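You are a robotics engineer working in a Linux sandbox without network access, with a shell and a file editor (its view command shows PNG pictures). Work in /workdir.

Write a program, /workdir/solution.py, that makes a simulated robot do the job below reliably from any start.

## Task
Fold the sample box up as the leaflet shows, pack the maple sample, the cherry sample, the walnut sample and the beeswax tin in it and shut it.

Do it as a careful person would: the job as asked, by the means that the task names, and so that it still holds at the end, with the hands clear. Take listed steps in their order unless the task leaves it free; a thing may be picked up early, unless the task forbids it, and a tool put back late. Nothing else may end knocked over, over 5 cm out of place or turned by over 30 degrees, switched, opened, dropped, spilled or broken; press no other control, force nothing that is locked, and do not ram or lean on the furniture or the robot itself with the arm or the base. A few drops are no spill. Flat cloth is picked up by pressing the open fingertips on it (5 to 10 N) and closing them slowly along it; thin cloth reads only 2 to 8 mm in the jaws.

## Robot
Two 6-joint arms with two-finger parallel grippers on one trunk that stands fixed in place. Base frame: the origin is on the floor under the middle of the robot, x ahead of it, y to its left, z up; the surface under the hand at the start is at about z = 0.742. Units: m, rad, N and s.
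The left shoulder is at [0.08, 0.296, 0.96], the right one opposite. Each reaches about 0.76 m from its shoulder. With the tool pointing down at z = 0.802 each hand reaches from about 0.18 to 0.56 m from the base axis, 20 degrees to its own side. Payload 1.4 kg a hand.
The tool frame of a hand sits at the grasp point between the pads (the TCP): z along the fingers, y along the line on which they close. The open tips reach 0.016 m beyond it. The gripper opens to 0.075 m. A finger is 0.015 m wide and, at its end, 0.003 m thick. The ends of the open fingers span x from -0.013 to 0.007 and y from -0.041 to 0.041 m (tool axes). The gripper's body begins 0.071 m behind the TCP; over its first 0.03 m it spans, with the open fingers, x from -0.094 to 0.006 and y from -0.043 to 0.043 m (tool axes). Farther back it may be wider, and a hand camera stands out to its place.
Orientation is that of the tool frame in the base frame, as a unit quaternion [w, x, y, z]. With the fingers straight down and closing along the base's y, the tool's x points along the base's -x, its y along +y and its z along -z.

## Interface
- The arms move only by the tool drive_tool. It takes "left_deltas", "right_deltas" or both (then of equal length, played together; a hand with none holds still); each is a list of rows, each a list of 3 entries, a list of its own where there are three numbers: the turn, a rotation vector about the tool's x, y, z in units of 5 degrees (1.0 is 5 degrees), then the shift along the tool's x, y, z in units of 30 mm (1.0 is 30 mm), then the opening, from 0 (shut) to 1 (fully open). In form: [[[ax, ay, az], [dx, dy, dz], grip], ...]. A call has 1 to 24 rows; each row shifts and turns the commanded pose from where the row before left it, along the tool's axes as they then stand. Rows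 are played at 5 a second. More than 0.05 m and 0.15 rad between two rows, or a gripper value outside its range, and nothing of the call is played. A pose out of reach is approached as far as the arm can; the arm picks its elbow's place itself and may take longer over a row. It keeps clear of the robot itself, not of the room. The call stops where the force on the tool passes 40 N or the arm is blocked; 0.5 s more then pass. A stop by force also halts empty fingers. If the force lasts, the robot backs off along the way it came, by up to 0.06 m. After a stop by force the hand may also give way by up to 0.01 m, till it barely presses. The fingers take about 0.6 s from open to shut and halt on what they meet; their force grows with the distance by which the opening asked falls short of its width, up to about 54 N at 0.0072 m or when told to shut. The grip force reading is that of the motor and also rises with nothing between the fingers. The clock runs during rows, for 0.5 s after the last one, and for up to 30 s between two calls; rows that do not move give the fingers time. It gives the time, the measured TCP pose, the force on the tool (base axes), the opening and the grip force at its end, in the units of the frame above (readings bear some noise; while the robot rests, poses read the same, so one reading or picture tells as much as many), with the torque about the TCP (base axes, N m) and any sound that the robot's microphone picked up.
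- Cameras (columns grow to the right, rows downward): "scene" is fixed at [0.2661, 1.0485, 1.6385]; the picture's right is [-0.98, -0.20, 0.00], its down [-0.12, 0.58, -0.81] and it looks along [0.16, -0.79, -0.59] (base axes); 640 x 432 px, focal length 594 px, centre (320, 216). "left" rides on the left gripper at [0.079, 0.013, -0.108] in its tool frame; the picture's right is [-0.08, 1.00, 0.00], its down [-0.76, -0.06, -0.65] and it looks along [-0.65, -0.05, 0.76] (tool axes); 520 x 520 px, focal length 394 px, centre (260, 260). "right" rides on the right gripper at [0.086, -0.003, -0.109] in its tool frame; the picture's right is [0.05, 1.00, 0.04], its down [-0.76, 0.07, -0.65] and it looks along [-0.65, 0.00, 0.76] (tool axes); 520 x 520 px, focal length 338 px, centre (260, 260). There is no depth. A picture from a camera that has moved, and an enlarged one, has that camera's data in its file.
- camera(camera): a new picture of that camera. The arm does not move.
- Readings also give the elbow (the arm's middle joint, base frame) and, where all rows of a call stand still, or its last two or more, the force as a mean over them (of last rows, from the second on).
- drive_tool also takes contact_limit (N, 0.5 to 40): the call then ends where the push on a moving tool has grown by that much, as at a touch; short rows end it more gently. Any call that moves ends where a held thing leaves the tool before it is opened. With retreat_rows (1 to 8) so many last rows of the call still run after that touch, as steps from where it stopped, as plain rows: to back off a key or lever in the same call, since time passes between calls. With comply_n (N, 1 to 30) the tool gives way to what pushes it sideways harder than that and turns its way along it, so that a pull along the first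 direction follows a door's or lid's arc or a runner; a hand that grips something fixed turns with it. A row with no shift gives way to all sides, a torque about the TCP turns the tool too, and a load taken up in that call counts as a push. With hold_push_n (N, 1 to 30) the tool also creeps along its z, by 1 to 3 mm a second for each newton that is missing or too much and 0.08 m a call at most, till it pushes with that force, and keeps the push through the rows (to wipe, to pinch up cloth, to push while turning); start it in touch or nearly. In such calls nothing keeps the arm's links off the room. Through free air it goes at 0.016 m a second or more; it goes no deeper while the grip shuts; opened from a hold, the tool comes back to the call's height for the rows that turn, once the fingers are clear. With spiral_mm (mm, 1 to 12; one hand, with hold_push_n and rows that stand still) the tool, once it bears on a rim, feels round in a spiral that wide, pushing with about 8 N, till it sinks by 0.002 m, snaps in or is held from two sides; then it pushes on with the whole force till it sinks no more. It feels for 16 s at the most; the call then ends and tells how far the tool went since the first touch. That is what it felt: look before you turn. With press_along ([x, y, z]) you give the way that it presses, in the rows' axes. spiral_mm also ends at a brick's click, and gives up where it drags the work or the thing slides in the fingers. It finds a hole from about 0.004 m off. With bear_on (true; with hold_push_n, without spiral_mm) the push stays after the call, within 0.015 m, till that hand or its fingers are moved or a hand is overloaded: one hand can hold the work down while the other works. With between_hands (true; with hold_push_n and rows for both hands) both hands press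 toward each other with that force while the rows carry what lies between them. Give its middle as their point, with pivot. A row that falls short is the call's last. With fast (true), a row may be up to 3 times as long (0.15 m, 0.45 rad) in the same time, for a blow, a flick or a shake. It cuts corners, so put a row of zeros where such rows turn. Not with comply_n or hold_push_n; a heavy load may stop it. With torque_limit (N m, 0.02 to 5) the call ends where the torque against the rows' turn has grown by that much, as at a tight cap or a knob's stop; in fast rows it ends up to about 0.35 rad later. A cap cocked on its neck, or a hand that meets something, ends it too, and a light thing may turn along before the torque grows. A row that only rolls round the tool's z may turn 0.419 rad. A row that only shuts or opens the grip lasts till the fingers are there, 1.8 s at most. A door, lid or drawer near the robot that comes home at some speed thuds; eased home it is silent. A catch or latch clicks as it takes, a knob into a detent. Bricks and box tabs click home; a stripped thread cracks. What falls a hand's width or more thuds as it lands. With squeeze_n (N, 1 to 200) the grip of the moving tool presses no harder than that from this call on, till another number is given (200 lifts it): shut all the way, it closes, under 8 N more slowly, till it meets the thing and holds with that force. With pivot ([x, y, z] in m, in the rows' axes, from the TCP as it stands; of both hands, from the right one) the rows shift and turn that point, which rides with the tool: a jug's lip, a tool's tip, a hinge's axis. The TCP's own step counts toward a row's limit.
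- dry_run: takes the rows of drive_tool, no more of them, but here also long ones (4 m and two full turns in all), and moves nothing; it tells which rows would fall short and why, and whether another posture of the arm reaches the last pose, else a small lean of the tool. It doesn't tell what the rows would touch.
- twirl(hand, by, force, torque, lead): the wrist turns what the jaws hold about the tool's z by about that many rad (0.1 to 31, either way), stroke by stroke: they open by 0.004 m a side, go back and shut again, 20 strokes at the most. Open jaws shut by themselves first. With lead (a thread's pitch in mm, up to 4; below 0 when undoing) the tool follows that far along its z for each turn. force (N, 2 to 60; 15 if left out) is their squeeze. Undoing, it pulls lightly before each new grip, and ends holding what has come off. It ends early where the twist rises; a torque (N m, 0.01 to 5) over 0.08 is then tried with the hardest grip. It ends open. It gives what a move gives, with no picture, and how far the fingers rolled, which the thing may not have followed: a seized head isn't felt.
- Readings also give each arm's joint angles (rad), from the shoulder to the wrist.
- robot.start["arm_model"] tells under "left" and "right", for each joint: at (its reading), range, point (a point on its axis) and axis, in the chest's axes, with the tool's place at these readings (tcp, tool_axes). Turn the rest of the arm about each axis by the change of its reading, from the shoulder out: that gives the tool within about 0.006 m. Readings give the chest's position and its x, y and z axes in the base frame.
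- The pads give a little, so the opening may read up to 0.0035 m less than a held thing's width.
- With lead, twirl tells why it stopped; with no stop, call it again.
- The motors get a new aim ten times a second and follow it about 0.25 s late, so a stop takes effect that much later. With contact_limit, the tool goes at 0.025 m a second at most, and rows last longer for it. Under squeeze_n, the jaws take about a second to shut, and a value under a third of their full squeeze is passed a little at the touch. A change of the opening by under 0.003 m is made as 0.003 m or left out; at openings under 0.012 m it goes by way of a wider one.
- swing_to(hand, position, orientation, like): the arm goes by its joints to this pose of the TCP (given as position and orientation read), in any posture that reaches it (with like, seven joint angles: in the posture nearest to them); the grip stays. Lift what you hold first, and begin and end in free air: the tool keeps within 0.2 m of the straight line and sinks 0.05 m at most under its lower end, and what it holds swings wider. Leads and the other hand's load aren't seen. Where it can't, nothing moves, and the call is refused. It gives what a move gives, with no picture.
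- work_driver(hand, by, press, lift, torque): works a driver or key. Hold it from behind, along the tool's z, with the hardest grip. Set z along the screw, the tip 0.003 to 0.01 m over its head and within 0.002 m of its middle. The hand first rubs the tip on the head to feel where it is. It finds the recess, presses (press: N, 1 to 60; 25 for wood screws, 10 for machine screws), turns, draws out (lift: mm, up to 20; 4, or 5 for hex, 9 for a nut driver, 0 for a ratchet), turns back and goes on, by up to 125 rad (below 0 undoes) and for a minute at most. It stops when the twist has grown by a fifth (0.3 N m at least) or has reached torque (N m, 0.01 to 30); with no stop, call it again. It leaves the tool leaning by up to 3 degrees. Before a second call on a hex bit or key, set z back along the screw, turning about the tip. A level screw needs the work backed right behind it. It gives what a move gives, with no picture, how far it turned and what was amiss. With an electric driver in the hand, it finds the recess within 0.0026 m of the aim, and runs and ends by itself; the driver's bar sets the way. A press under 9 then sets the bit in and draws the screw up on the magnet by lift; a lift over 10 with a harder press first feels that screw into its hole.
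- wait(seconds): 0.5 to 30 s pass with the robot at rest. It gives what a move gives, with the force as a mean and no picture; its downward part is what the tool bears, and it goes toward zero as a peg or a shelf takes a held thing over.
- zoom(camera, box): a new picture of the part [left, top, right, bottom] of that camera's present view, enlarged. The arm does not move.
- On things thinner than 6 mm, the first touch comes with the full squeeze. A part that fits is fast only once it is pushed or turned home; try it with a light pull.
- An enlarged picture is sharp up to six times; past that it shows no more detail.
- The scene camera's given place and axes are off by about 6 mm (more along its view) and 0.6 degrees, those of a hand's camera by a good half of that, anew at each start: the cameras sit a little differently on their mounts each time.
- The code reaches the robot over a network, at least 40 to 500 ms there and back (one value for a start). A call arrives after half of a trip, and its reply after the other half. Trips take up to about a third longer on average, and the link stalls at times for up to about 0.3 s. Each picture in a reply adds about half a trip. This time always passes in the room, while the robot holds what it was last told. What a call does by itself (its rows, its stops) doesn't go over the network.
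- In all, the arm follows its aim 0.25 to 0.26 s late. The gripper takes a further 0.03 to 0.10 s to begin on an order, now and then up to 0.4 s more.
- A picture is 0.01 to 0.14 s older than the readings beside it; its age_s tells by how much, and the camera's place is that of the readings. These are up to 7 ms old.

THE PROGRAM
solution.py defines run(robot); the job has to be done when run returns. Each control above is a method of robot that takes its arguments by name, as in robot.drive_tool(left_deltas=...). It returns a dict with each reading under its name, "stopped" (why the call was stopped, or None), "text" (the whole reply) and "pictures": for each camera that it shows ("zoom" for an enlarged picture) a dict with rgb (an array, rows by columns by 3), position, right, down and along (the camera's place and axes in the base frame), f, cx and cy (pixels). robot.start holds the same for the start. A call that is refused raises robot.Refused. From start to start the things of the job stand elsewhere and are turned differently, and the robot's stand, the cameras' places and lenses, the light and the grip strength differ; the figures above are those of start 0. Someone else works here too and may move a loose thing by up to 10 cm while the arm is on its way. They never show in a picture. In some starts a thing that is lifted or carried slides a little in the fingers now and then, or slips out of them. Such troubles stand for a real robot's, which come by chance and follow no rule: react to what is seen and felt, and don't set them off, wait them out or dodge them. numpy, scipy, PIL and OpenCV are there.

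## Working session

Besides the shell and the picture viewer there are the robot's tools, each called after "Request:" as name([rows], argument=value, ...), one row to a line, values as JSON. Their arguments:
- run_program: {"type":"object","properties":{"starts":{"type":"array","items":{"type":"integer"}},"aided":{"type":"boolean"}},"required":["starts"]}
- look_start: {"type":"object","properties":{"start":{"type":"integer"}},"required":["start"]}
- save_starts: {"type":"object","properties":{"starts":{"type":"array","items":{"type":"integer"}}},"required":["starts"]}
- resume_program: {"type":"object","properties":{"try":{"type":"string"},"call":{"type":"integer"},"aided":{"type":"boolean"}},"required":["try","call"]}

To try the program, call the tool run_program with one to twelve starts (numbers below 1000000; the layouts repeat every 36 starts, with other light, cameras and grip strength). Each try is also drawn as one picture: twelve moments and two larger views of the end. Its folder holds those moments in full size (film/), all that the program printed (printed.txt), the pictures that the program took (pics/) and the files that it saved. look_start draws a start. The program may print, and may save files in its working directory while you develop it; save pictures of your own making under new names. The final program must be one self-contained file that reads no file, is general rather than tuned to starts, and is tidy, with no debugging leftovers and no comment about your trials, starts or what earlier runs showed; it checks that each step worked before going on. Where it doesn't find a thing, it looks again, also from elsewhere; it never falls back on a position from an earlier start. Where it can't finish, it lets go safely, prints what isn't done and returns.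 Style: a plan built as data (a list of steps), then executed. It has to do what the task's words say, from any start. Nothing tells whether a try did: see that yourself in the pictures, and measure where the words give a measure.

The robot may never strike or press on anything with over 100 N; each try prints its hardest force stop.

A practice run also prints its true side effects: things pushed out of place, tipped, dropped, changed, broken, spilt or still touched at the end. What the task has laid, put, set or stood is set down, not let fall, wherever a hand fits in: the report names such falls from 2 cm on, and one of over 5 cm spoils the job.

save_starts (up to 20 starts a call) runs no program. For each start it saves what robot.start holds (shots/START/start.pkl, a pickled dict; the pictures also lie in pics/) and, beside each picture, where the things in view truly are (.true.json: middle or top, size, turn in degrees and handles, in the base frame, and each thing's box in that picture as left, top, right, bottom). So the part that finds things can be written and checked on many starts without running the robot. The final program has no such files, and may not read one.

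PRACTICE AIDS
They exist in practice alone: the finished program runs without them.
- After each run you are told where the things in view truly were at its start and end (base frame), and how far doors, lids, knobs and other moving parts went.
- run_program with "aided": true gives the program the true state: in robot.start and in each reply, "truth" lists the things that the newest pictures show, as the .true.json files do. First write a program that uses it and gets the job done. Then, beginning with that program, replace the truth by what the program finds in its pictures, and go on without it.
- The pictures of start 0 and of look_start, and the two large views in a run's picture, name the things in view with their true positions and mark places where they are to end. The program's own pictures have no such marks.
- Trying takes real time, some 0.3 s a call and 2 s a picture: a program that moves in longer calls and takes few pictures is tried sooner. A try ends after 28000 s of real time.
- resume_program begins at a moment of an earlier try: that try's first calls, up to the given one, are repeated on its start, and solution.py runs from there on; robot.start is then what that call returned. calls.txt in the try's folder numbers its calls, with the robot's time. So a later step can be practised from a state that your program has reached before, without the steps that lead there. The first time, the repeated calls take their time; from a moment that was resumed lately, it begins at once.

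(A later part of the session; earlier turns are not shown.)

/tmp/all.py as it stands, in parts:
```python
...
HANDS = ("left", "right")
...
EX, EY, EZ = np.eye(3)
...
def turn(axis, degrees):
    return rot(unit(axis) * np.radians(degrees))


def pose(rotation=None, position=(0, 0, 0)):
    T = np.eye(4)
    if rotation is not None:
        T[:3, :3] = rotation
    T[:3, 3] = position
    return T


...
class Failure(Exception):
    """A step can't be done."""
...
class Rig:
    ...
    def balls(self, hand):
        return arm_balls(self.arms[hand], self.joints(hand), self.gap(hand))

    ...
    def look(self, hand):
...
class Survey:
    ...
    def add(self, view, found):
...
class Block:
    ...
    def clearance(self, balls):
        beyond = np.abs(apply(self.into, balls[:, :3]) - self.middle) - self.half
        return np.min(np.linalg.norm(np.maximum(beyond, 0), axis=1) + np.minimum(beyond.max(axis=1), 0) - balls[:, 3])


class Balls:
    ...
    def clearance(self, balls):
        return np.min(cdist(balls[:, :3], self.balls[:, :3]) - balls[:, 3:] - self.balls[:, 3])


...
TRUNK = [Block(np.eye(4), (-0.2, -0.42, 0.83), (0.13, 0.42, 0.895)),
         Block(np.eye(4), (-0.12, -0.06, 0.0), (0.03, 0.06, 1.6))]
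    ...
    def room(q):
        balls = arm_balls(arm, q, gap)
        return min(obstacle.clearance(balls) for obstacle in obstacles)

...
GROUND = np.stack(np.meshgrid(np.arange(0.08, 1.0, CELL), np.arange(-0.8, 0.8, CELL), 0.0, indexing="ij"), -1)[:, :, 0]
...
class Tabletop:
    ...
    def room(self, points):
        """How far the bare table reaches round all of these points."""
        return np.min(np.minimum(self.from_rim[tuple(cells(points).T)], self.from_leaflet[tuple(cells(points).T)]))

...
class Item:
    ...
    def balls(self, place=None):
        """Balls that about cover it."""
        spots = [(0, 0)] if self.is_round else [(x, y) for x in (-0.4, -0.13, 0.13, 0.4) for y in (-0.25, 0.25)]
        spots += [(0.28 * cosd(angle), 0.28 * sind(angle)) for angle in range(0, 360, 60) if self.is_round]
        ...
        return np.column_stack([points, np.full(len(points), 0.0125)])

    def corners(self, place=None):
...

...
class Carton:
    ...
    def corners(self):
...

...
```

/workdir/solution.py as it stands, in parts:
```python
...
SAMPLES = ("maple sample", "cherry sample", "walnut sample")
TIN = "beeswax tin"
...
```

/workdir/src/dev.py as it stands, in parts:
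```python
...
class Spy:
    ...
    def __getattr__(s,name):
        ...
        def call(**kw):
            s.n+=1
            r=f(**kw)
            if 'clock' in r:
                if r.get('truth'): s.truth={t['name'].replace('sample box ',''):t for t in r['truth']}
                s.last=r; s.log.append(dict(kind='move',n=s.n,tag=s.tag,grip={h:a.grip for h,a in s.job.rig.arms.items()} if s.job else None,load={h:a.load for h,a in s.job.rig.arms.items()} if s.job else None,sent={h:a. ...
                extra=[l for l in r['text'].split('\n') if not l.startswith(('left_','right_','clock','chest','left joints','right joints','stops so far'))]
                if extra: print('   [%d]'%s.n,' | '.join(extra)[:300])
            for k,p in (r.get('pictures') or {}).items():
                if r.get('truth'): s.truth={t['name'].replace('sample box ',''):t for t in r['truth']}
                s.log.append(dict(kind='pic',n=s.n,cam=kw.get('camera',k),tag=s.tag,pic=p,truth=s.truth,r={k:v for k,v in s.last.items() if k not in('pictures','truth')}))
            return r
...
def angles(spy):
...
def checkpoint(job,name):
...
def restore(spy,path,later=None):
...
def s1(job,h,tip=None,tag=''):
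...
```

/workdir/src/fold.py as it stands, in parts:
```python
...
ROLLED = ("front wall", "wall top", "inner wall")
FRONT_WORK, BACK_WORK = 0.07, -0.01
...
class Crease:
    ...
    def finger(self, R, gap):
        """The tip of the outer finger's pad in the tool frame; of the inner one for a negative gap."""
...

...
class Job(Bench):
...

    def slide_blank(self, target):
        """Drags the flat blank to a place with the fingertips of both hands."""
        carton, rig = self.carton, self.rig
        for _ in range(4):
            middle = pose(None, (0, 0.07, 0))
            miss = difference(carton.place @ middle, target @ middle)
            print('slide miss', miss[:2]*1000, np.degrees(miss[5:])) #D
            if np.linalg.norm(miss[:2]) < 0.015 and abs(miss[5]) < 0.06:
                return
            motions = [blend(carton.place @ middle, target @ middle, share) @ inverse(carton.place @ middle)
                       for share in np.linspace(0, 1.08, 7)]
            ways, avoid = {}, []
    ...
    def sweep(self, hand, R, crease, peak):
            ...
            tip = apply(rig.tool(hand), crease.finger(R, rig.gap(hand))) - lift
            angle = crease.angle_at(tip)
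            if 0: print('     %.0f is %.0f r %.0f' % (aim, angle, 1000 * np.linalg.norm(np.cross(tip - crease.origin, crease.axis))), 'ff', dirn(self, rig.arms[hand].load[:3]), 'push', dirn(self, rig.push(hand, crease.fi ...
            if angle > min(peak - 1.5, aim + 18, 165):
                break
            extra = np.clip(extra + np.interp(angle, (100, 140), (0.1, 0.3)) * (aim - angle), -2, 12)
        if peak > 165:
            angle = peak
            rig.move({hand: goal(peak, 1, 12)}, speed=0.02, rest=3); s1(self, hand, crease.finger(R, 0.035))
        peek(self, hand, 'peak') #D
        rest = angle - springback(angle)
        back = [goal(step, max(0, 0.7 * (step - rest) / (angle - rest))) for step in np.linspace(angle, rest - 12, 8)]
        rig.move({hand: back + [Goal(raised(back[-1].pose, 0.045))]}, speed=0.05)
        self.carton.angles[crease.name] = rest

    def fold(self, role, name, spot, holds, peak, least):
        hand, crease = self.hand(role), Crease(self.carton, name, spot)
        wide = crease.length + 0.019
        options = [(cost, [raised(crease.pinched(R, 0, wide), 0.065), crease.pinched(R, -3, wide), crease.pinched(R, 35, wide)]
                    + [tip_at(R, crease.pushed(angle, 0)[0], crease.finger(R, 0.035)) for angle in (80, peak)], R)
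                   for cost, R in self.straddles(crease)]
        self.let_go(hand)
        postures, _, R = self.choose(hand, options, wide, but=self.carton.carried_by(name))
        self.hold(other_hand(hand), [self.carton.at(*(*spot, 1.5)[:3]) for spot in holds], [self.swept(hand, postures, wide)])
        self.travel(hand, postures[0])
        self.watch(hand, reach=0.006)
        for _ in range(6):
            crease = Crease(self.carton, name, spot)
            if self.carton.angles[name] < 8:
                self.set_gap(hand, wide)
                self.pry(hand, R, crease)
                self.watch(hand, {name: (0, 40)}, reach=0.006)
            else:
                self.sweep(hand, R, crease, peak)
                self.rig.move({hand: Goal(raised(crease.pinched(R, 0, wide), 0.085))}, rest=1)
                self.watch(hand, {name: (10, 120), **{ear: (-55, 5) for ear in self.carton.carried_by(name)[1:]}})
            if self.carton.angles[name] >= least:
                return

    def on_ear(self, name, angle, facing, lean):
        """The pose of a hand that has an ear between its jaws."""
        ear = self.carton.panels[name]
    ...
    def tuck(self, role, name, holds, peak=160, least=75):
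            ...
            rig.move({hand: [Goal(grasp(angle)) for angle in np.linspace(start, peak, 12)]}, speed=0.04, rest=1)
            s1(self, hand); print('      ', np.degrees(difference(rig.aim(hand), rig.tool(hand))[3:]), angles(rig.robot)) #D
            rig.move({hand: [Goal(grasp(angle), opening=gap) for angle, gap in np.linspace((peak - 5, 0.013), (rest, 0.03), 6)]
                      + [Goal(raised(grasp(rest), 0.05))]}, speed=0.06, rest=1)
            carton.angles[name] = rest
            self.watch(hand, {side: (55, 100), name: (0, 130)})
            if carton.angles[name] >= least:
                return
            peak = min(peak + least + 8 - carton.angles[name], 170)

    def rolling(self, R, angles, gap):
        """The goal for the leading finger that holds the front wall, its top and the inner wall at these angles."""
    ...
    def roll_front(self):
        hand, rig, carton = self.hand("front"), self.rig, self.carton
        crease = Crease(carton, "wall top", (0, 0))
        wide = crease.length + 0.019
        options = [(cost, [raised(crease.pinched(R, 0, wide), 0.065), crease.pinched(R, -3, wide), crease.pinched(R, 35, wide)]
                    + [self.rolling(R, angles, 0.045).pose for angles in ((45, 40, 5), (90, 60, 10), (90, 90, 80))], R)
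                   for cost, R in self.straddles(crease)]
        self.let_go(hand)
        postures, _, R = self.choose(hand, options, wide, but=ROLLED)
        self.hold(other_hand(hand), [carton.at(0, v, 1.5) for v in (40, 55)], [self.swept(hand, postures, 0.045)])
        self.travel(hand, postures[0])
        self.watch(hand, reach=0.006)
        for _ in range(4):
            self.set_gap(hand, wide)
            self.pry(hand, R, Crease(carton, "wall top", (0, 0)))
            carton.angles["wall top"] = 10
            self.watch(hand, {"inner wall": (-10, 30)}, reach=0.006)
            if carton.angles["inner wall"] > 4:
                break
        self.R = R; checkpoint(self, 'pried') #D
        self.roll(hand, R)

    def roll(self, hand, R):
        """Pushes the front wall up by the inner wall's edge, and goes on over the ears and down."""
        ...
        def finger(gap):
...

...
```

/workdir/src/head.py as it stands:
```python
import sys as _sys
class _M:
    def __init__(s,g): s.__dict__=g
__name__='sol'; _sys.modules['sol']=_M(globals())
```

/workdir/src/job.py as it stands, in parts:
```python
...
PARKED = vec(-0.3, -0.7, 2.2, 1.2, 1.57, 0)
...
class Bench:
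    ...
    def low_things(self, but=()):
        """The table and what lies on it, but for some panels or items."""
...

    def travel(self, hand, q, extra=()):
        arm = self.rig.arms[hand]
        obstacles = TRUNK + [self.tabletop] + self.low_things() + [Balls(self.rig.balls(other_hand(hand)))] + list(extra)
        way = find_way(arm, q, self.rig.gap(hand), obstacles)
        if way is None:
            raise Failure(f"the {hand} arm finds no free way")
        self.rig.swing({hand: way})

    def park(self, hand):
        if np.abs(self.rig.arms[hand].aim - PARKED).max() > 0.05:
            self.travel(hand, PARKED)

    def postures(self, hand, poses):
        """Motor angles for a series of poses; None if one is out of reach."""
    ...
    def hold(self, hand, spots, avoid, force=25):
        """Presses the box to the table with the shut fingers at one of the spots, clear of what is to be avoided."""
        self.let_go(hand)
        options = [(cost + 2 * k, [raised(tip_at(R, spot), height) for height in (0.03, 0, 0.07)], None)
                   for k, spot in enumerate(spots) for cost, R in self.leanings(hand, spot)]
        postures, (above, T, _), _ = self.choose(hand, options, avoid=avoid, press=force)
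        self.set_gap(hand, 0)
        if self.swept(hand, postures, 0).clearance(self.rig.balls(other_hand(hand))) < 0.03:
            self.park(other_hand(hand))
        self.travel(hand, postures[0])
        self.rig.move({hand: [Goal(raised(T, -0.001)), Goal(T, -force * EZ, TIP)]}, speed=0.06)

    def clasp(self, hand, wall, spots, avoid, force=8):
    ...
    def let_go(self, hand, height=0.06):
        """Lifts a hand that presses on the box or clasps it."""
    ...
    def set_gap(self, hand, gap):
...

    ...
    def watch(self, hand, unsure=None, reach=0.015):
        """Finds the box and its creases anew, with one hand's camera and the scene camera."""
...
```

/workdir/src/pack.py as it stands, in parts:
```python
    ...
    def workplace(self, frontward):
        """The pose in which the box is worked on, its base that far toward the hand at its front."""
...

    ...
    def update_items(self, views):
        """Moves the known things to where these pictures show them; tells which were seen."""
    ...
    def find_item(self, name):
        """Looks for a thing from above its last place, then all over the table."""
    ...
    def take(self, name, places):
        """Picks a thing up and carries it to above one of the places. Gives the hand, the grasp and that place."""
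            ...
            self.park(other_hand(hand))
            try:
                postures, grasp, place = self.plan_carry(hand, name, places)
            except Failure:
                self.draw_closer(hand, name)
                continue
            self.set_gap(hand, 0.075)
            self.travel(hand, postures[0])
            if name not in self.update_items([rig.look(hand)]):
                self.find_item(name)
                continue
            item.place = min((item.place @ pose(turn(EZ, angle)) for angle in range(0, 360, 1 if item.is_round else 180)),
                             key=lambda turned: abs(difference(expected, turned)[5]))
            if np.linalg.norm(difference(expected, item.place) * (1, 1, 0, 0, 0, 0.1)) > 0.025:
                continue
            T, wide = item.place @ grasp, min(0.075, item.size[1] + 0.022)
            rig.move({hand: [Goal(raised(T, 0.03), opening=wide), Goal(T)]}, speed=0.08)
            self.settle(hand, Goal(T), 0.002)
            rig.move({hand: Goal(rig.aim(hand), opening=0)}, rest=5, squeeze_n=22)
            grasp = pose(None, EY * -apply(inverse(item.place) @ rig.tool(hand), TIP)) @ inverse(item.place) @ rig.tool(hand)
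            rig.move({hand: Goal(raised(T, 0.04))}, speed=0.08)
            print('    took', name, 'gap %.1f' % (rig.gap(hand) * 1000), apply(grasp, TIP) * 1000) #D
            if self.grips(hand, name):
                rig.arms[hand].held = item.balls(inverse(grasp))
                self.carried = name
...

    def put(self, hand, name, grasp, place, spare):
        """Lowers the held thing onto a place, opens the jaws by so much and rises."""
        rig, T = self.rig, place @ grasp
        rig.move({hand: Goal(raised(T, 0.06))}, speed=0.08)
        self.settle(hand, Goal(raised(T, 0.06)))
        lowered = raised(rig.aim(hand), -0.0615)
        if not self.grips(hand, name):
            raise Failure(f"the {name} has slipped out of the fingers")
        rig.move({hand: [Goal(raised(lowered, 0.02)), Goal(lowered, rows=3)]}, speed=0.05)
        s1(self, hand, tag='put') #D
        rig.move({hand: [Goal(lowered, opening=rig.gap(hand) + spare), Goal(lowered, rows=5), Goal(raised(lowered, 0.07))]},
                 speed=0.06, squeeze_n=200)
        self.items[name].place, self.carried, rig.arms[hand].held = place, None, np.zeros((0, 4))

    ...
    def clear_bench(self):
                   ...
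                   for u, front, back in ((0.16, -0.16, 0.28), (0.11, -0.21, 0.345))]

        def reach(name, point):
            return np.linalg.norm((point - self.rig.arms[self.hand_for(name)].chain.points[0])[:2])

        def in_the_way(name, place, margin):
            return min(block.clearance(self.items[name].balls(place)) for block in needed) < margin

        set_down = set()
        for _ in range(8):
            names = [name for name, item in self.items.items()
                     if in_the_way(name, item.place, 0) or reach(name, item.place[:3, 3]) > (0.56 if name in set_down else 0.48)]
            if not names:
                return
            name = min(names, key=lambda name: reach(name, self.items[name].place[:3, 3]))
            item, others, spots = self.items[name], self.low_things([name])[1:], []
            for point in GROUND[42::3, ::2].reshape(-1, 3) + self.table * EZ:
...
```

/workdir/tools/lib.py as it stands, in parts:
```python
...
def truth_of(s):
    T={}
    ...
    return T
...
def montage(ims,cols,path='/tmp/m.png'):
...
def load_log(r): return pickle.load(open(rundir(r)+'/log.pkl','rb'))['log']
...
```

```bash
cd /workdir && time python3 tools/stage.py 2>&1 | cut -c1-250
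```

```text
36 x 0.436 10s ['ch lean 0 q3 83', 'ma lean 0 q3 73', 'be lean 0 q3 59', 'wa lean -40 q3 57']
39 x 0.400 9s ['ma lean 0 q3 84', 'ch lean -20 q3 70', 'be lean -30 q3 69', 'wa lean -50 q3 34']
42 x 0.400 9s ['wa lean 0 q3 114', 'ma lean 0 q3 106', 'be lean 0 q3 94', 'ch lean 0 q3 64']
43 x 0.400 11s ['be lean 0 q3 65', 'ch lean -40 q3 71', 'DRAG wa', 'wa lean -30 q3 66']
45 x 0.400 11s ['ma lean 0 q3 116', 'be lean 0 q3 83', 'ch lean -30 q3 70', 'DRAG wa', 'wa lean 0 q3 67']
46 x 0.400 22s ['wa lean 0 q3 111', 'ma lean 0 q3 68', 'be lean -30 q3 75', 'ch lean -40 q3 66']
53 x 0.400 0s ['FAIL there is no room to set the maple sample aside']
55 x 0.400 4s ['ch lean 0 q3 118', 'ma lean -20 q3 78', 'wa lean -20 q3 68']
57 x 0.400 8s ['ma lean -20 q3 66', 'be lean 20 q3 67']
60 x 0.400 5s ['be lean 0 q3 104', 'ch lean -40 q3 99']
62 x 0.400 1s ['wa lean 10 q3 107']
69 x 0.400 4s ['be lean 0 q3 102', 'wa lean -30 q3 65']
real	2m53.635s
user	2m57.117s
sys	0m0.320s
```

View /tmp/m.png

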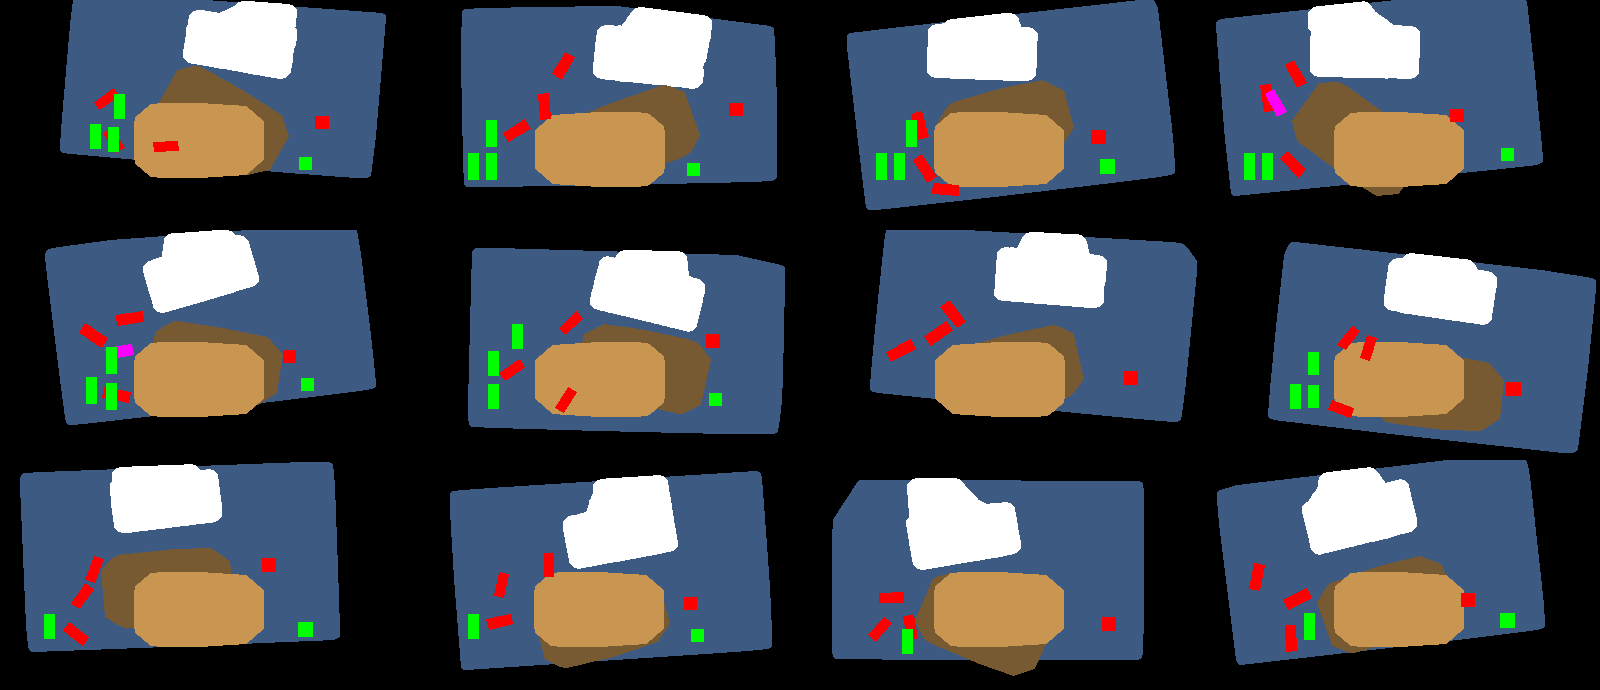

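```bash
cd /workdir && cat tools/over.py | head -30; cat > /tmp/a.py <<'E'
exec(open('/workdir/tools/over.py').read().split('tiles=[]')[0])
tiles=[]
for d in sorted(glob.glob('/workdir/runs/072*')):
    D=pickle.load(open(d+'/log.pkl','rb'))
    best=None
    for e in D['log']:
        if e['kind']!='pic' or e['cam']=='scene': continue
        im=e['pic']['rgb']; m=(im.min(axis=2)>170).astype(np.uint8); m=cv2.morphologyEx(m,cv2.MORPH_CLOSE,np.ones((15,15),np.uint8))
        n,l,st,_=cv2.connectedComponentsWithStats(m)
        for k in range(1,n):
            x,y,w,h,a=st[k]
            sc=a*(1 if x>0 and y>0 and x+w<520 and y+h<520 else 0.3)
            if best is None or sc>best[0]: best=(sc,im[y:y+h,x:x+w])
    tiles.append(Image.fromarray(best[1]).resize((390,330),Image.LANCZOS))
montage(tiles,4)
E
python3 /tmp/a.py
```

```text
exec(open('/workdir/tools/lib.py').read())
def replay_views(job,D,n=99):
    views=[]
    for e in [e for e in D['log'] if e['kind']=='pic'][:n]:
        job.rig.reply=e['r']
        if e['cam']=='scene':
            v=View(e['pic'],'scene'); v.hide(np.vstack([job.rig.balls(h) for h in HANDS]))
        else:
            job.rig.robot.camera=lambda camera: dict(pictures={camera:e['pic']}); v=job.rig.look(e['cam'])
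        views.append(v)
    return views
tiles=[]
for d in sorted(glob.glob('/workdir/runs/%s*'%sys.argv[1])):
    D=pickle.load(open(d+'/log.pkl','rb')); job=Job(Fake(D['start'])); T={}
    for e in D['log'][::-1]:
        if e['kind']=='pic': T.update(e['truth'])
    views=replay_views(job,D,11); t0=time.time()
    job.survey=Survey(job.rig,job.find_blank(views)); _p=print; print=lambda *a,**k:0; job.sight(views); print=_p; job.map_table(views); job.carton=Carton(job.survey.blanks[-1]); t1=time.time()
    found=job.items_in(views); t2=time.time(); ok=job.name_items(views)
    print(d[-2:],len(job.survey.sightings),'blank',((job.carton.place[:3,3]-T['sample box']['centre'])*1000).round(),len(found),ok,'%.1f %.1f'%(t1-t0,t2-t1),*['%s %s %.0f %.0f q%.2f'%(n[:2],((i.place[:2,3]-T[n]['centre'][:2])*1000).round(),0 if i.is_round else (np.degrees(np.arctan2(i.place[1,0],i.place[0,0]))-T[n]['yaw']+90)%180-90,1000*(i.size[0]-T[n]['size'][0]),i.quality) for n,i in job.items.items()])
    if len(sys.argv)>2: print('      ',[i.colour for i in job.items.values()])
    im=np.zeros(GROUND.shape,np.uint8); im[job.tabletop.from_rim>0]=(60,90,130); im[job.tabletop.from_leaflet<0]=255; im[cells_within(job.carton.corners())>0]=(200,150,80)
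    for i in found: im[cells_within(i.balls())>0]=(255,0,0)
    tiles.append(Image.fromarray(im[::-1,::-1]))
montage(tiles,4)
```

View /tmp/m.png

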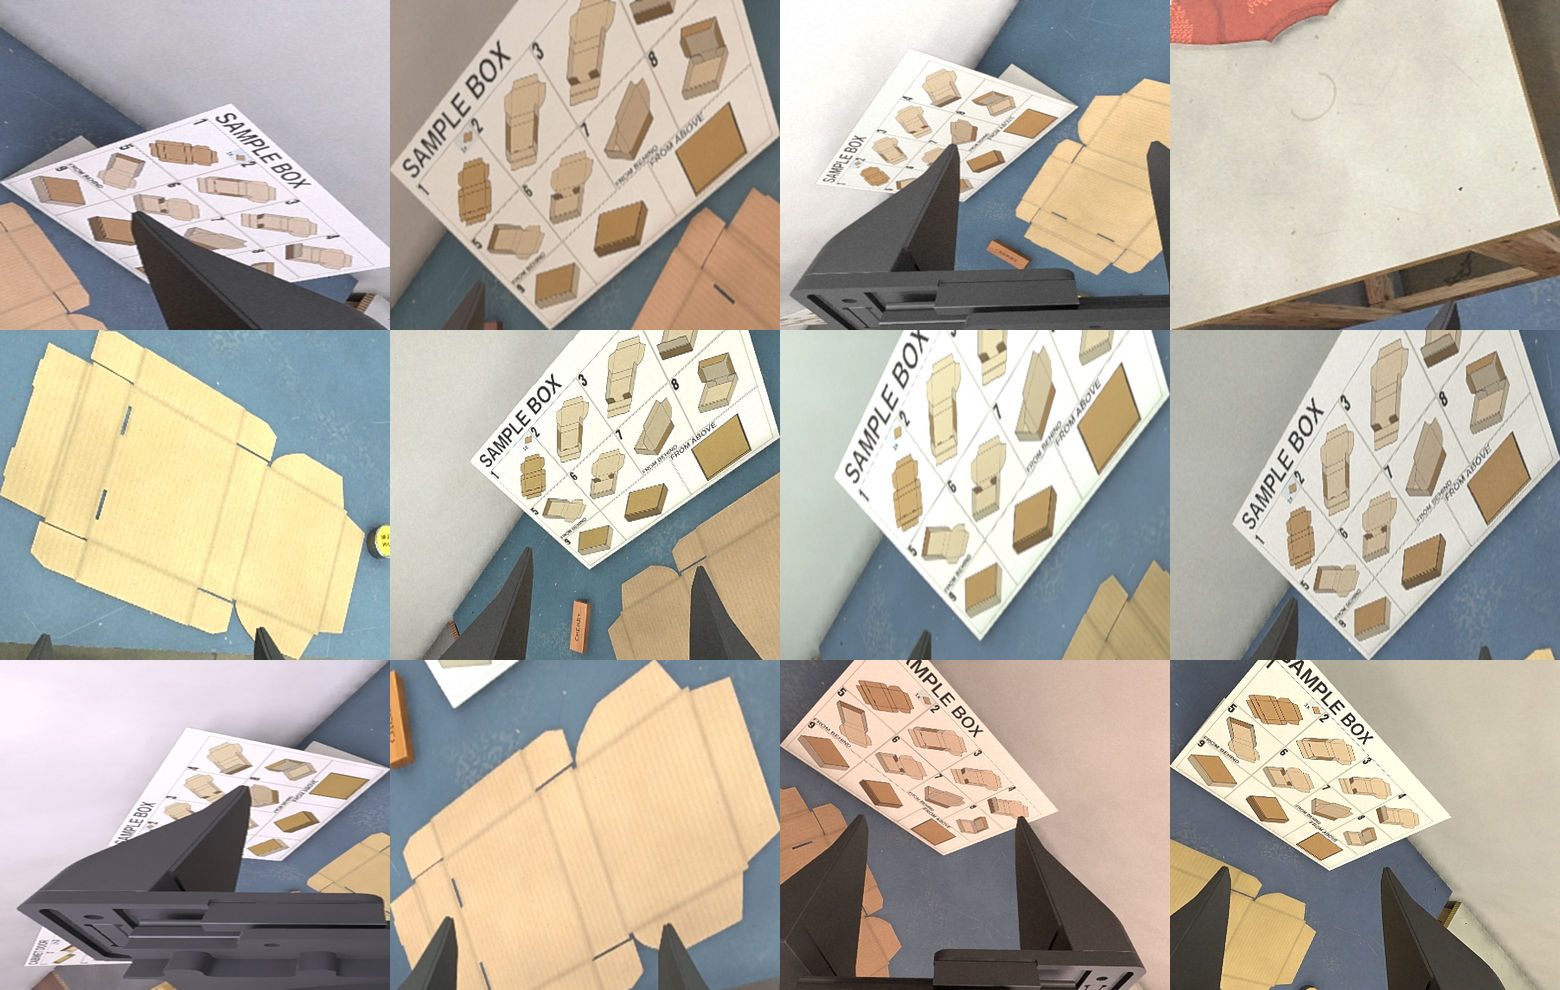

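```bash
cd /workdir && cat exp/a5.py; cat runs/069_start12/solution.py | sed -n '/^def main/,$p'; cut -c1-200 runs/069_start12/printed.txt | head -40; python3 - <<'E'
exec(open('tools/lib.py').read())
for s in range(36):
    T=truth_of(s)
    print(s,[(round(T[n]['size'][0]*1000),round(T[n]['size'][1]*1000)) for n in (*SAMPLES,TIN) if n in T],end='; ')
E
```

```text
OVERVIEW = [vec(1.2, -0.4, 1.8, 1.3, 2.1, -1.8), vec(0.8, -0.4, 1.4, 1.3, 1.4, -1.7), vec(0.4, 0.1, 1.0, 1.3, 1.9, -1.9),
            vec(0.3, -0.1, 1.4, 1.4, 2.2, -1.9), vec(-0.2, -0.5, 1.9, 1.3, 2.2, -1.7)]
def main(spy):
    job=spy.job=Job(spy); job.leaflet=[Block(np.eye(4),(.6,-.5,0),(1,.4,1.1))]
    for h in HANDS: job.park(h)
    spy.camera(camera='scene')
    for h in HANDS:
        for q in OVERVIEW:
            job.travel(h,q); job.rig.look(h)
        job.park(h)
def main(spy):
    job=restore(spy,'066/pre'); c=job.carton; rig=job.rig; h='right'
    L=lambda w,l,d,s=1.0: job.lidding(w,l,d,s,0.03)
    P=lambda: TIP+np.sign(L(0,0,0).pose[:3,1]@c.way(0,1,0))*rig.gap(h)/2*EY
    def go(*stages,n=3):
        for a,b in zip(stages,stages[1:]):
            rig.move({h:[L(*v) for v in np.linspace(a,b,n+1)[1:]]},speed=0.04); s1(job,h,P(),str(b)); print('      ',true_angle(job,'back wall'),true_angle(job,'lid'),spy.truth.get('sample box',{}).get('tilt'))
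    T=L(8,6,30).pose; away=pose(None,c.way(0,0.07,0.06))@T
    rig.move({h:[Goal(raised(rig.aim(h),0.04)),Goal(away,opening=0.066)]})
    H=rig.aim('left'); tilt=about(c.at(0,-83,0),turn(np.cross(c.way(0,1,0),EZ),14))
    rig.move({'left':[Goal(H),Goal(tilt@H,rows=5)]},rest=2); peek(job,'scene','up'); peek(job,h,'up')
    rig.move({h:[Goal(pose(None,c.way(0,0.04,0))@T),Goal(T)]},speed=0.06)
    rig.move({'left':[Goal(H,rows=6),Goal(H,-8*EZ,TIP)]},rest=2); peek(job,'scene','up')
    go((8,6,30),(20,12,27),(35,12,24),(50,12,22),(70,12,22),(90,14,22)); peek(job,'scene','up')
    go((90,14,22,1),(35,0,22,0),n=6); peek(job,'scene','up')
    checkpoint(job,'raised')
  [517] up: fw=89.5 iw=89.6 llw=99.3 ls=89.5 lf=99.3 rbe=87.5 rlw=99.6 rs=89.5 wt=90.9 box [0.389, 0.007, 0.751] 176.0 tilt 11
  [518] up: fw=89.5 iw=89.6 lfe=89.6 ls=89.5 lf=99.3 rbe=87.5 rlw=99.6 rs=89.5 wt=90.9 box [0.389, 0.007, 0.751] 176.0 tilt 11
  [521] up: fw=90.5 iw=90.1 lfe=90 llw=99.3 ls=89.5 lid=5 lf=99.6 rlw=99.6 rs=89.5 wt=90.5 box [0.392, 0.007, 0.736] 177.0 tilt 0
    (20, 12, 27) r aim [ 30.  246.6  73.8] is [ 31.7 248.5  73.3] F [-2.   1.2 -3.6] push [-0.6 -1.1  0.2] g66.4
       None 12.8 0
    (35, 12, 24) r aim [ 30.  216.9 119.2] is [ 30.9 218.2 117.5] F [ 0.2  1.3 -2.9] push [-0.7 -0.9  0.7] g66.4
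       None 25.0 0
    (50, 12, 22) r aim [ 30.  177.3 153.9] is [ 30.6 178.9 151.1] F [ 1.1  1.8 -3.2] push [-0.6 -0.8  0.9] g66.4
       None 38.2 0
    (70, 12, 22) r aim [ 30.  118.8 177.3] is [ 30.  120.6 177.7] F [ 4.   1.8 -0.1] push [-0.5 -1.6 -1.3] g66.4
       None 41.4 0
    (90, 14, 22) r aim [ 30.   51.4 178.4] is [ 27.4  51.  179.1] F [ 2.7  3.4 -0.2] push [-0.2 -1.2 -1.1] g56.5
       None 43.0 0
  [527] up: fw=90.5 iw=90.1 lfe=90 llw=99.3 ls=89.3 lid=43 lf=99.6 rlw=99.6 rs=89.5 wt=90.5 box [0.392, 0.007, 0.736] 177.0 tilt 0
    (35, 0, 22, 0) r aim [ 30.  237.8  97.1] is [ 28.2 239.3  96.5] F [-0.1 -0.1  0.7] push [-0.3 -0.6 -1. ] g64.5
       None 18.9 0
  [530] up: fw=90.5 iw=90.1 lfe=90 llw=99.3 ls=89.3 lid=18.9 lf=99.6 rlw=99.6 rs=89.5 wt=90.5 box [0.392, 0.007, 0.736] 176.0 tilt 0
CHECKPOINT raised call 530 clock 1432.8
                                                                                                                                                                                                        
0 [(95, 38), (95, 38), (95, 38)]; 1 [(102, 41), (102, 41), (102, 41), (53, 53)]; 2 [(94, 38), (94, 38), (94, 38), (48, 48)]; 3 [(101, 40), (101, 40), (101, 40), (49, 49)]; 4 [(98, 39), (98, 39), (98, 39), (50, 50)]; 5 [(93, 37), (93, 37), (93, 37), (46, 46)]; 6 [(105, 42), (105, 42), (105, 42), (54, 54)]; 7 [(105, 42), (105, 42), (105, 42), (49, 49)]; 8 [(104, 41), (104, 41), (104, 41)]; 9 [(107, 43), (107, 43), (107, 43), (48, 48)]; 10 [(94, 37), (94, 37), (52, 52)]; 11 [(98, 39), (98, 39), (98, 39), (50, 50)]; 12 [(96, 38), (96, 38), (96, 38), (49, 49)]; 13 [(108, 43), (108, 43), (108, 43), (48, 48)]; 14 [(96, 38), (96, 38), (96, 38), (46, 46)]; 15 [(100, 40), (100, 40), (100, 40), (47, 47)]; 16 [(99, 39), (99, 39), (99, 39), (53, 53)];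 17 [(107, 43), (107, 43), (107, 43), (49, 49)]; 18 [(93, 37), (93, 37), (93, 37), (47, 47)]; 19 [(93, 37), (93, 37), (93, 37), (53, 53)]; 20 [(101, 40), (101, 40), (101, 40), (51, 51)]; 21 [(98, 39), (98, 39), (98, 39), (52, 52)]; 22 [(93, 37), (93, 37), (93, 37), (48, 48)]; 23 [(98, 39), (98, 39), (98, 39), (54, 54)]; 24 [(95, 38), (95, 38), (95, 38), (49, 49)]; 25 [(105, 42), (105, 42), (105, 42), (51, 51)]; 26 [(94, 38), (94, 38), (94, 38), (52, 52)]; 27 [(94, 38), (94, 38), (94, 38), (51, 51)]; 28 [(98, 39), (98, 39), (98, 39), (48, 48)]; 29 [(100, 40), (100, 40), (100, 40), (54, 54)]; 30 [(102, 41), (102, 41), (102, 41), (52, 52)]; 31 [(104, 42), (104, 42), (104, 42), (46, 46)]; 32 [(104, 42), (104, 42), (104, 42), (50, 50)]; 33 [(103, 41), (103, 41), (103, 41), (53, 53)]; 34 [(107, 43), (107, 43), (107, 43), (51, 51)]; 35 [(105, 42), (105, 42), (105, 42), (50, 50)]; 
```

```bash
cd /workdir && python3 - <<'E'
import re
def sub(f,a,b,n=1):
    s=open(f).read(); assert s.count(a)>=1,(f,a); open(f,'w').write(s.replace(a,b) if n==0 else s.replace(a,b,n))
P='src/pack.py'
sub(P,'''            if name not in self.update_items([rig.look(hand)]):
                self.find_item(name)
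                continue
''','''            if name not in self.update_items([rig.look(hand)]):
                self.find_item(name)
''')
sub(P,'''            T, wide = item.place @ grasp, min(0.075, item.size[1] + 0.022)
''','''            self.travel(hand, postures[0])
            T, wide = item.place @ grasp, min(0.075, item.size[1] + 0.022)
''')
s=open(P).read()
a=s.index("        set_down = set()")
s=s[:a]+'''        def free_spots(name, heading, margin):
            item, others, spots = self.items[name], self.low_things([name])[1:], []
            for point in GROUND[42::3, ::2].reshape(-1, 3) + self.table * EZ:
                place = pose(turn(EZ, heading), point)
                if (0.22 < reach(name, point) < 0.54 and self.tabletop.room(item.corners(place)) > 0.008 + margin
                        and not in_the_way(name, place, margin)
                        and min(thing.clearance(item.balls(place)) for thing in others) > 0.016 + margin):
                    spots.append((100 * (abs(point[1]) + abs(point[0] - 0.33)), place))
            return [(cost, place @ pose(turn(EZ, angle))) for cost, place in sorted(spots, key=lambda spot: spot[0])[:100:10]
                    for angle in range(0, 360, 90 if item.is_round else 180)]

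        tended = set()
        for _ in range(8):
            names = [name for name, item in self.items.items() if in_the_way(name, item.place, -0.02 * (name in tended))
                     or reach(name, item.place[:3, 3]) > 0.48 and name not in tended]
            if not names:
                return
            name = min(names, key=lambda name: reach(name, self.items[name].place[:3, 3]))
            spots = free_spots(name, 0, 0.012) or sum((free_spots(name, heading, 0) for heading in (0, 45, 90, 135)), [])
            if spots:
                self.put(name, *self.take(name, spots), 0.018)
                print('  staged', name, self.items[name].place[:2, 3] * 1000) #D
            tended.add(name)
        raise Failure("the things to pack stay in the way")
'''
s=s.replace("def put(self, hand, name, grasp","def put(self, name, hand, grasp")
open(P,'w').write(s)
J='src/job.py'
sub(J,'''        arm = self.rig.arms[hand]
        obstacles = TRUNK''','''        arm = self.rig.arms[hand]
        if np.abs(arm.aim - q).max() < 1e-3:
            return
        obstacles = TRUNK''')
sub(J,'''        if np.abs(self.rig.arms[hand].aim - PARKED).max() > 0.05:
            self.travel(hand, PARKED)''','''        self.let_go(hand)
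        self.travel(hand, PARKED)''')
F='src/fold.py'
sub(F,'''    def slide_blank(self, target):
        """Drags the flat blank to a place with the fingertips of both hands."""
        carton, rig = self.carton, self.rig
''','''    def slide_blank(self):
        """Drags the flat blank to its workplace with the fingertips of both hands."""
        carton, rig, target = self.carton, self.rig, self.workplace(FRONT_WORK)
        for hand in HANDS:
            self.park(hand)
            self.set_gap(hand, 0)
''')
sub(F,"; s1(self, hand, crease.finger(R, 0.035))","")
sub(F,'''            if self.carton.angles[name] >= least:
                return

''','''            if self.carton.angles[name] >= least:
                return
        raise Failure(f"the {name} doesn't stay up")

''')
sub(F,'''            peak = min(peak + least + 8 - carton.angles[name], 170)
''','''            peak = min(peak + least + 8 - carton.angles[name], 170)
        raise Failure(f"the {name} doesn't stay in")
''')
sub(F,'''            carton.angles["wall top"] = 10
            self.watch(hand, {"inner wall": (-10, 30)}, reach=0.006)
            if carton.angles["inner wall"] > 4:
                break
        self.R = R; checkpoint(self, 'pried') #D
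        self.roll(hand, R)
''','''            self.watch(hand, {"wall top": (0, 40)}, reach=0.006)
            if carton.angles["wall top"] > 5:
                break
        self.R = R; checkpoint(self, 'pried') #D
        self.roll(hand, R)
        for name in (*ROLLED, "near side", "far side", "near front ear", "far front ear"):
            carton.angles[name] = 90.0
            carton.locked.add(name)
        self.watch(hand)
''')
E
cat > src/plan.py <<'E'


# ---------------------------------------------------------------- the plan

ALONG_THE_MIDDLE = [(0, 60), (0, 110), (0, 160), (0, 210)]

# Each step: what it does, the method that does it, and that method's arguments.
PLAN = [
    ("find the blank and the things to pack", Job.look_around),
    ("set the things to pack aside", Job.clear_bench),
    ("bring the blank within reach", Job.slide_blank),
    ("measure the arms against the blank", Job.recalibrate),
    ("fold up the near side", Job.fold, "front", "near side", (0, -40), [(0, 40), (-40, 60), (0, 70), (-70, 70)], 157, 80),
    ("fold up the far side", Job.fold, "front", "far side", (0, -40), [(0, 40), (20, 60), (50, 70)], 166, 84),
    ("turn in the far front ear", Job.tuck, "front", "far front ear", ALONG_THE_MIDDLE),
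    ("turn in the near front ear", Job.tuck, "front", "near front ear", ALONG_THE_MIDDLE),
    ("roll the front wall over the ears and lock it", Job.roll_front),
]
E
sed -i 's/$/ plan.py/' src/ORDER; cat src/ORDER
cat >> src/dev.py <<'E'
def steps(job,first,last=None):
    for k,(words,action,*args) in list(enumerate(PLAN))[first:last]:
        t=time.time(); print('STEP',k,words); action(job,*args); checkpoint(job,'s%d'%k); print('   (%.0f s)'%(time.time()-t),angles(job.rig.robot))
E
cat > exp/a1.py <<'E'
def main(spy):
    job=restore(spy,'073_start39/cal'); steps(job,1)
E
./mk a1
```

```text
kin.py see.py arm.py rig.py space.py items.py carton.py job.py survey.py fold.py pack.py plan.py
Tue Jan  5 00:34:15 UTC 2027
```

Request:
resume_program(try="073_start39", call=57, aided=true)

```text
start 39: the program ran to its end; ended at 299 s after 67 calls; force stops 0; side effects: none; picture: runs/074_start39/film.png
truly, at the start (base frame, m): sample box middle [0.487, -0.193, 0.746], turned 19.0 degrees; maple sample middle [0.481, 0.333, 0.754], turned 123.0 degrees; sample box inside top [0.486, -0.191, 0.748], turned 19.0 degrees; cherry sample middle [0.578, 0.221, 0.754], turned -177.0 degrees; walnut sample middle [0.741, 0.145, 0.754], turned -32.0 degrees; beeswax tin middle [0.567, -0.548, 0.755], turned 15.0 degrees; sample box left side middle [0.371, -0.233, 0.746], turned to 0.0 degrees (shut 90.0, open 0.0); sample box left front ear middle [0.406, -0.335, 0.746], turned to -0.0 degrees (shut 90.0, open 0.0); sample box left back ear middle [0.336, -0.132, 0.746], turned to 0.0 degrees (shut 90.0, open 0.0); sample box front wall middle [0.522, -0.295, 0.746], turned to -0.0 degrees (shut 90.0, open 0.0); sample box back wall middle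 [0.452, -0.092, 0.746], turned to -0.0 degrees (shut 90.0, open 0.0); sample box wall top middle [0.531, -0.322, 0.746], turned to -0.0 degrees (shut 90.0, open 0.0); sample box left lid wing middle [0.312, -0.029, 0.746], turned to 0.0 degrees (shut 90.0, open 0.0); sample box inner wall middle [0.54, -0.349, 0.746], turned to -0.0 degrees (shut 90.0, open 0.0); sample box lid middle [0.418, 0.005, 0.746], turned to 0.0 degrees (shut 90.0, open 0.0); sample box right side middle [0.602, -0.153, 0.746], turned to 0.0 degrees (shut 90.0, open 0.0)
truly, at the end (base frame, m): sample box middle [0.426, 0.043, 0.746], turned 21.0 degrees; maple sample middle [0.336, 0.431, 0.754], turned -180.0 degrees; sample box inside top [0.425, 0.045, 0.748], turned 21.0 degrees; cherry sample middle [0.346, 0.502, 0.754], turned 180.0 degrees; walnut sample middle [0.476, 0.433, 0.754], turned 0.0 degrees; beeswax tin middle [0.323, -0.374, 0.755], turned 15.0 degrees; sample box left front ear middle [0.351, -0.101, 0.747], turned to 1.0 degrees (shut 90.0, open 0.0); sample box wall top middle [0.475, -0.084, 0.747], turned to 0.8 degrees (shut 90.0, open 0.0); sample box front wall middle [0.465, -0.057, 0.747], turned to 0.7 degrees (shut 90.0, open 0.0); sample box inner wall middle [0.485, -0.11, 0.748], turned to 0.7 degrees (shut 90.0, open 0.0); sample box left side middle [0.312, -0.001, 0.746], turned to -0.2 degrees (shut 90.0, open 0.0); sample box lid flap middle [0.315, 0.329, 0.746], turned to -0.1 degrees (shut 90.0, open 0.0); sample box right front ear middle [0.578, -0.013, 0.747], turned to 0.9 degrees (shut 90.0, open 0.0); sample box left lid wing middle [0.245, 0.201, 0.747], turned to 0.9 degrees (shut 90.0, open 0.0); sample box left back ear middle [0.273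, 0.099, 0.747], turned to 1.2 degrees (shut 90.0, open 0.0); sample box right side middle [0.54, 0.087, 0.747], turned to 1.0 degrees (shut 90.0, open 0.0)
truly, parts that move: sample box left side turns from 90 (shut) to 0 (open) degrees: 0 at the start, -0.2 to 0 on the way, -0.2 at the end; sample box left front ear turns from 90 (shut) to 0 (open) degrees: -0 at the start, -0 to 1 on the way, 1 at the end; sample box left back ear turns from 90 (shut) to 0 (open) degrees: 0 at the start, 0 to 1.2 on the way, 1.2 at the end; sample box front wall turns from 90 (shut) to 0 (open) degrees: -0 at the start, -0 to 0.7 on the way, 0.7 at the end; sample box back wall turns from 90 (shut) to 0 (open) degrees: -0 at the start, -0.1 to -0 on the way, -0.1 at the end; sample box wall top turns from 90 (shut) to 0 (open) degrees: -0 at the start, -0 to 0.8 on the way, 0.8 at the end; sample box left lid wing turns from 90 (shut) to 0 (open) degrees: 0 at the start, 0 to 0.9 on the way, 0.9 at the end; sample box inner wall turns from 90 (shut) to 0 (open) degrees: -0 at the start, -0 to 0.7 on the way, 0.7 at the end
ailure("the box isn't seen where it should be")
sol.Failure: the box isn't seen where it should be
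```

```bash
cd /workdir && ./out 150 200
```

```text
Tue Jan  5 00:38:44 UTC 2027
/workdir/runs/074_start39
STEP 1 set the things to pack aside
   choose left cost 43 room 1.00 z [   0.    0. -100.] q [ -3.  38.  89.  49.  89. -64.] min q3 85
    seen maple sample [ 0.4 -0.1] 0.32 100.0
    took maple sample gap 40.1 [-0.4  0.   3.6]
    put l aim [-62.8 639.8   0.6] is [-62.7 639.7   2.1] F [0.4 0.8 1.2] push [ 0.1  0.2 -0.8] g40.1
  staged maple sample [332. 432.]
   choose left cost 62 room 1.00 z [ 34.1   2.  -94. ] q [11. 39. 89. 28. 94. 10.] min q3 71
    seen cherry sample [-0.5  1.1] 0.35 100.0
    took cherry sample gap 39.8 [0.2 0.  6.9]
    put l aim [-98.  703.5   3. ] is [-96.3 703.3   9. ] F [0.3 1.5 6.6] push [-2.   0.3 -5.8] g39.8
  staged cherry sample [344. 504.]
   choose right cost 54 room 1.00 z [ 43.3 -25.  -86.6] q [-25.  42.  90.  17.  92.   5.] min q3 68
    seen beeswax tin [ 3.  -2.8] 0.24 49.0
    took beeswax tin gap 47.3 [-0.9  0.   6.9]
    put r aim [ 212.9 -119.9    3.9] is [ 213.1 -120.4    5. ] F [0.6 1.3 2.7] push [-0.9 -0.8 -2.8] g47.3
  staged beeswax tin [ 320. -376.]
   choose left cost 148 room 0.17 z [ 64.9 -40.8 -64.3] q [  6.  59.  75.  -5.  69. -21.] min q3 36
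   choose left cost 26 room 1.00 z [ 33.3  -7.6 -94. ] q [ 9. 44. 58. 54. 88. -7.] min q3 58
    seen walnut sample [-1.8  1.5] 0.05 98.0
    took walnut sample gap 40.1 [0.4 0.  6.3]
    put l aim [-189.9  597.     5.8] is [-186.8  597.9    6.6] F [0.6 1.  5.6] push [-4.2 -1.  -3.7] g40.1
  staged walnut sample [464. 432.]
CHECKPOINT s1 call 109 clock 256.8
   (111 s)  box [0.487, -0.193, 0.746] 19.0 tilt 0
STEP 2 bring the blank within reach
slide miss [-58.6 127.2] [-19.]
   choose right cost 1 room 1.00 z [   0.    0. -100.] q [11. 58. 62. 60. 89.  1.] min q3 62
   choose left cost 40 room 0.69 z [ 25.6 -72.2 -64.3] q [ 26.  38. 119. -22.  56.  39.] min q3 119
    lags [array([-9.8,  1.2, -0. ]), array([10.3, -3.5,  0. ])]
    lags [array([-9.2,  0.6, -0. ]), array([ 9.4, -4.1,  0. ])]
    lags [array([-8.6,  0.5, -0. ]), array([ 9.9, -3.2,  0. ])]
   choose right cost 14 room 1.00 z [   0.    0. -100.] q [ 33.  33.  73.  73.  89. -30.] min q3 73
  [124] watch  fit 136/666 moved [43. 49.] 19.2 err [ 17. -64.   1.] tilt 0
Traceback (most recent call last):
  File "solution.py", line 2046, in run
    try: main(spy)
         ~~~~^^^^^
  File "solution.py", line 2082, in main
    job=restore(spy,'073_start39/cal'); steps(job,1)
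                                        ~~~~~^^^^^^^
  File "solution.py", line 2080, in steps
    t=time.time(); print('STEP',k,words); action(job,*args); checkpoint(job,'s%d'%k); print('   (%.0f s)'%(time.time()-t),angles(job.rig.robot))
                                          ~~~~~~^^^^^^^^^^^
  File "solution.py", line 1589, in slide_blank
    self.watch(self.hand("front"), reach=0.045)
    ~~~~~~~~~~^^^^^^^^^^^^^^^^^^^^^^^^^^^^^^^^^
  File "solution.py", line 1326, in watch
    raise Failure("the box isn't seen where it should be")
sol.Failure: the box isn't seen where it should be
```

```bash
cd /workdir && cat > tools/calls.py <<'E'
exec(open('/workdir/tools/lib.py').read())
# calls.py RUN first last [names]
L=load_log(sys.argv[1]); a,b=int(sys.argv[2]),int(sys.argv[3])
for e in L:
    if a<=e['n']<=b:
        if e['kind']=='move': print(e['n'],'%.0fs'%e['r']['clock'],*['%s %s F%s g%.0f'%(h[0],(np.array(e['r'][h+'_position'])*1000).round(),np.round(e['r'][h+'_force']),e['r'][h+'_finger_gap']*1000) for h in HANDS],e.get('box',''))
        elif e['kind']=='pic': print(e['n'],e['cam'],[(v.get('centre'),v.get('yaw')) for k,v in e['truth'].items() if k=='sample box'])
E
python3 tools/calls.py 074 109 125; sed -i "s/s.last=r; s.log.append(dict(kind='move',/s.last=r; s.log.append(dict(kind='move',box=angles(s),/" src/dev.py
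```

```text
109 257s l [453. 438. 846.] F[-1. -0. -2.] g58 r [ 206. -344. 1005.] F[ 1. -0. -1.] g65 
110 260s l [ 206.  344. 1003.] F[ 0.  1. -1.] g58 r [ 206. -344. 1005.] F[-1. -0. -1.] g65 
111 262s l [ 206.  344. 1004.] F[ 0. -1. -1.] g0 r [ 206. -344. 1005.] F[ 0. -0. -1.] g65 
112 264s l [ 206.  344. 1004.] F[-0.  0. -0.] g0 r [ 206. -344. 1006.] F[-0.  0. -1.] g0 
113 267s l [ 206.  344. 1004.] F[ 0.  0. -0.] g0 r [ 496. -210.  794.] F[-3. -0.  0.] g0 
114 275s l [410.   3. 803.] F[-2.  0.  2.] g0 r [ 496. -210.  794.] F[-2. -1. -1.] g0 
115 281s l [393.  79. 761.] F[ 3. -5. 16.] g0 r [ 456. -151.  762.] F[ 6. -6. 13.] g0 
116 285s l [384. 155. 760.] F[ 1. -5. 14.] g0 r [406. -77. 764.] F[ 4. -6. 15.] g0 
117 286s l [385. 155. 759.] F[-4. -2. 19.] g0 r [405. -76. 764.] F[11. -4. 13.] g0 
118 288s l [385. 153. 758.] F[-5.  4. 23.] g0 r [404. -76. 764.] F[ 8. -6. 13.] g0 
119 289s l [386. 152. 757.] F[-5.  4. 24.] g0 r [399. -72. 764.] F[ 7. -5. 13.] g0 
120 292s l [386. 154. 807.] F[-1. -0. -2.] g0 r [400. -77. 812.] F[-7. -4. -0.] g0 
121 295s l [ 203.  344. 1003.] F[-0. -1.  1.] g0 r [400. -76. 812.] F[ 0. -1. -1.] g0 
122 298s l [ 203.  344. 1003.] F[0. 0. 1.] g0 r [ 389. -109.  926.] F[ 1.  1. -1.] g0 
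123 right [([0.426, 0.043, 0.746], 21.0)]
124 scene [([0.426, 0.043, 0.746], 21.0)]
```

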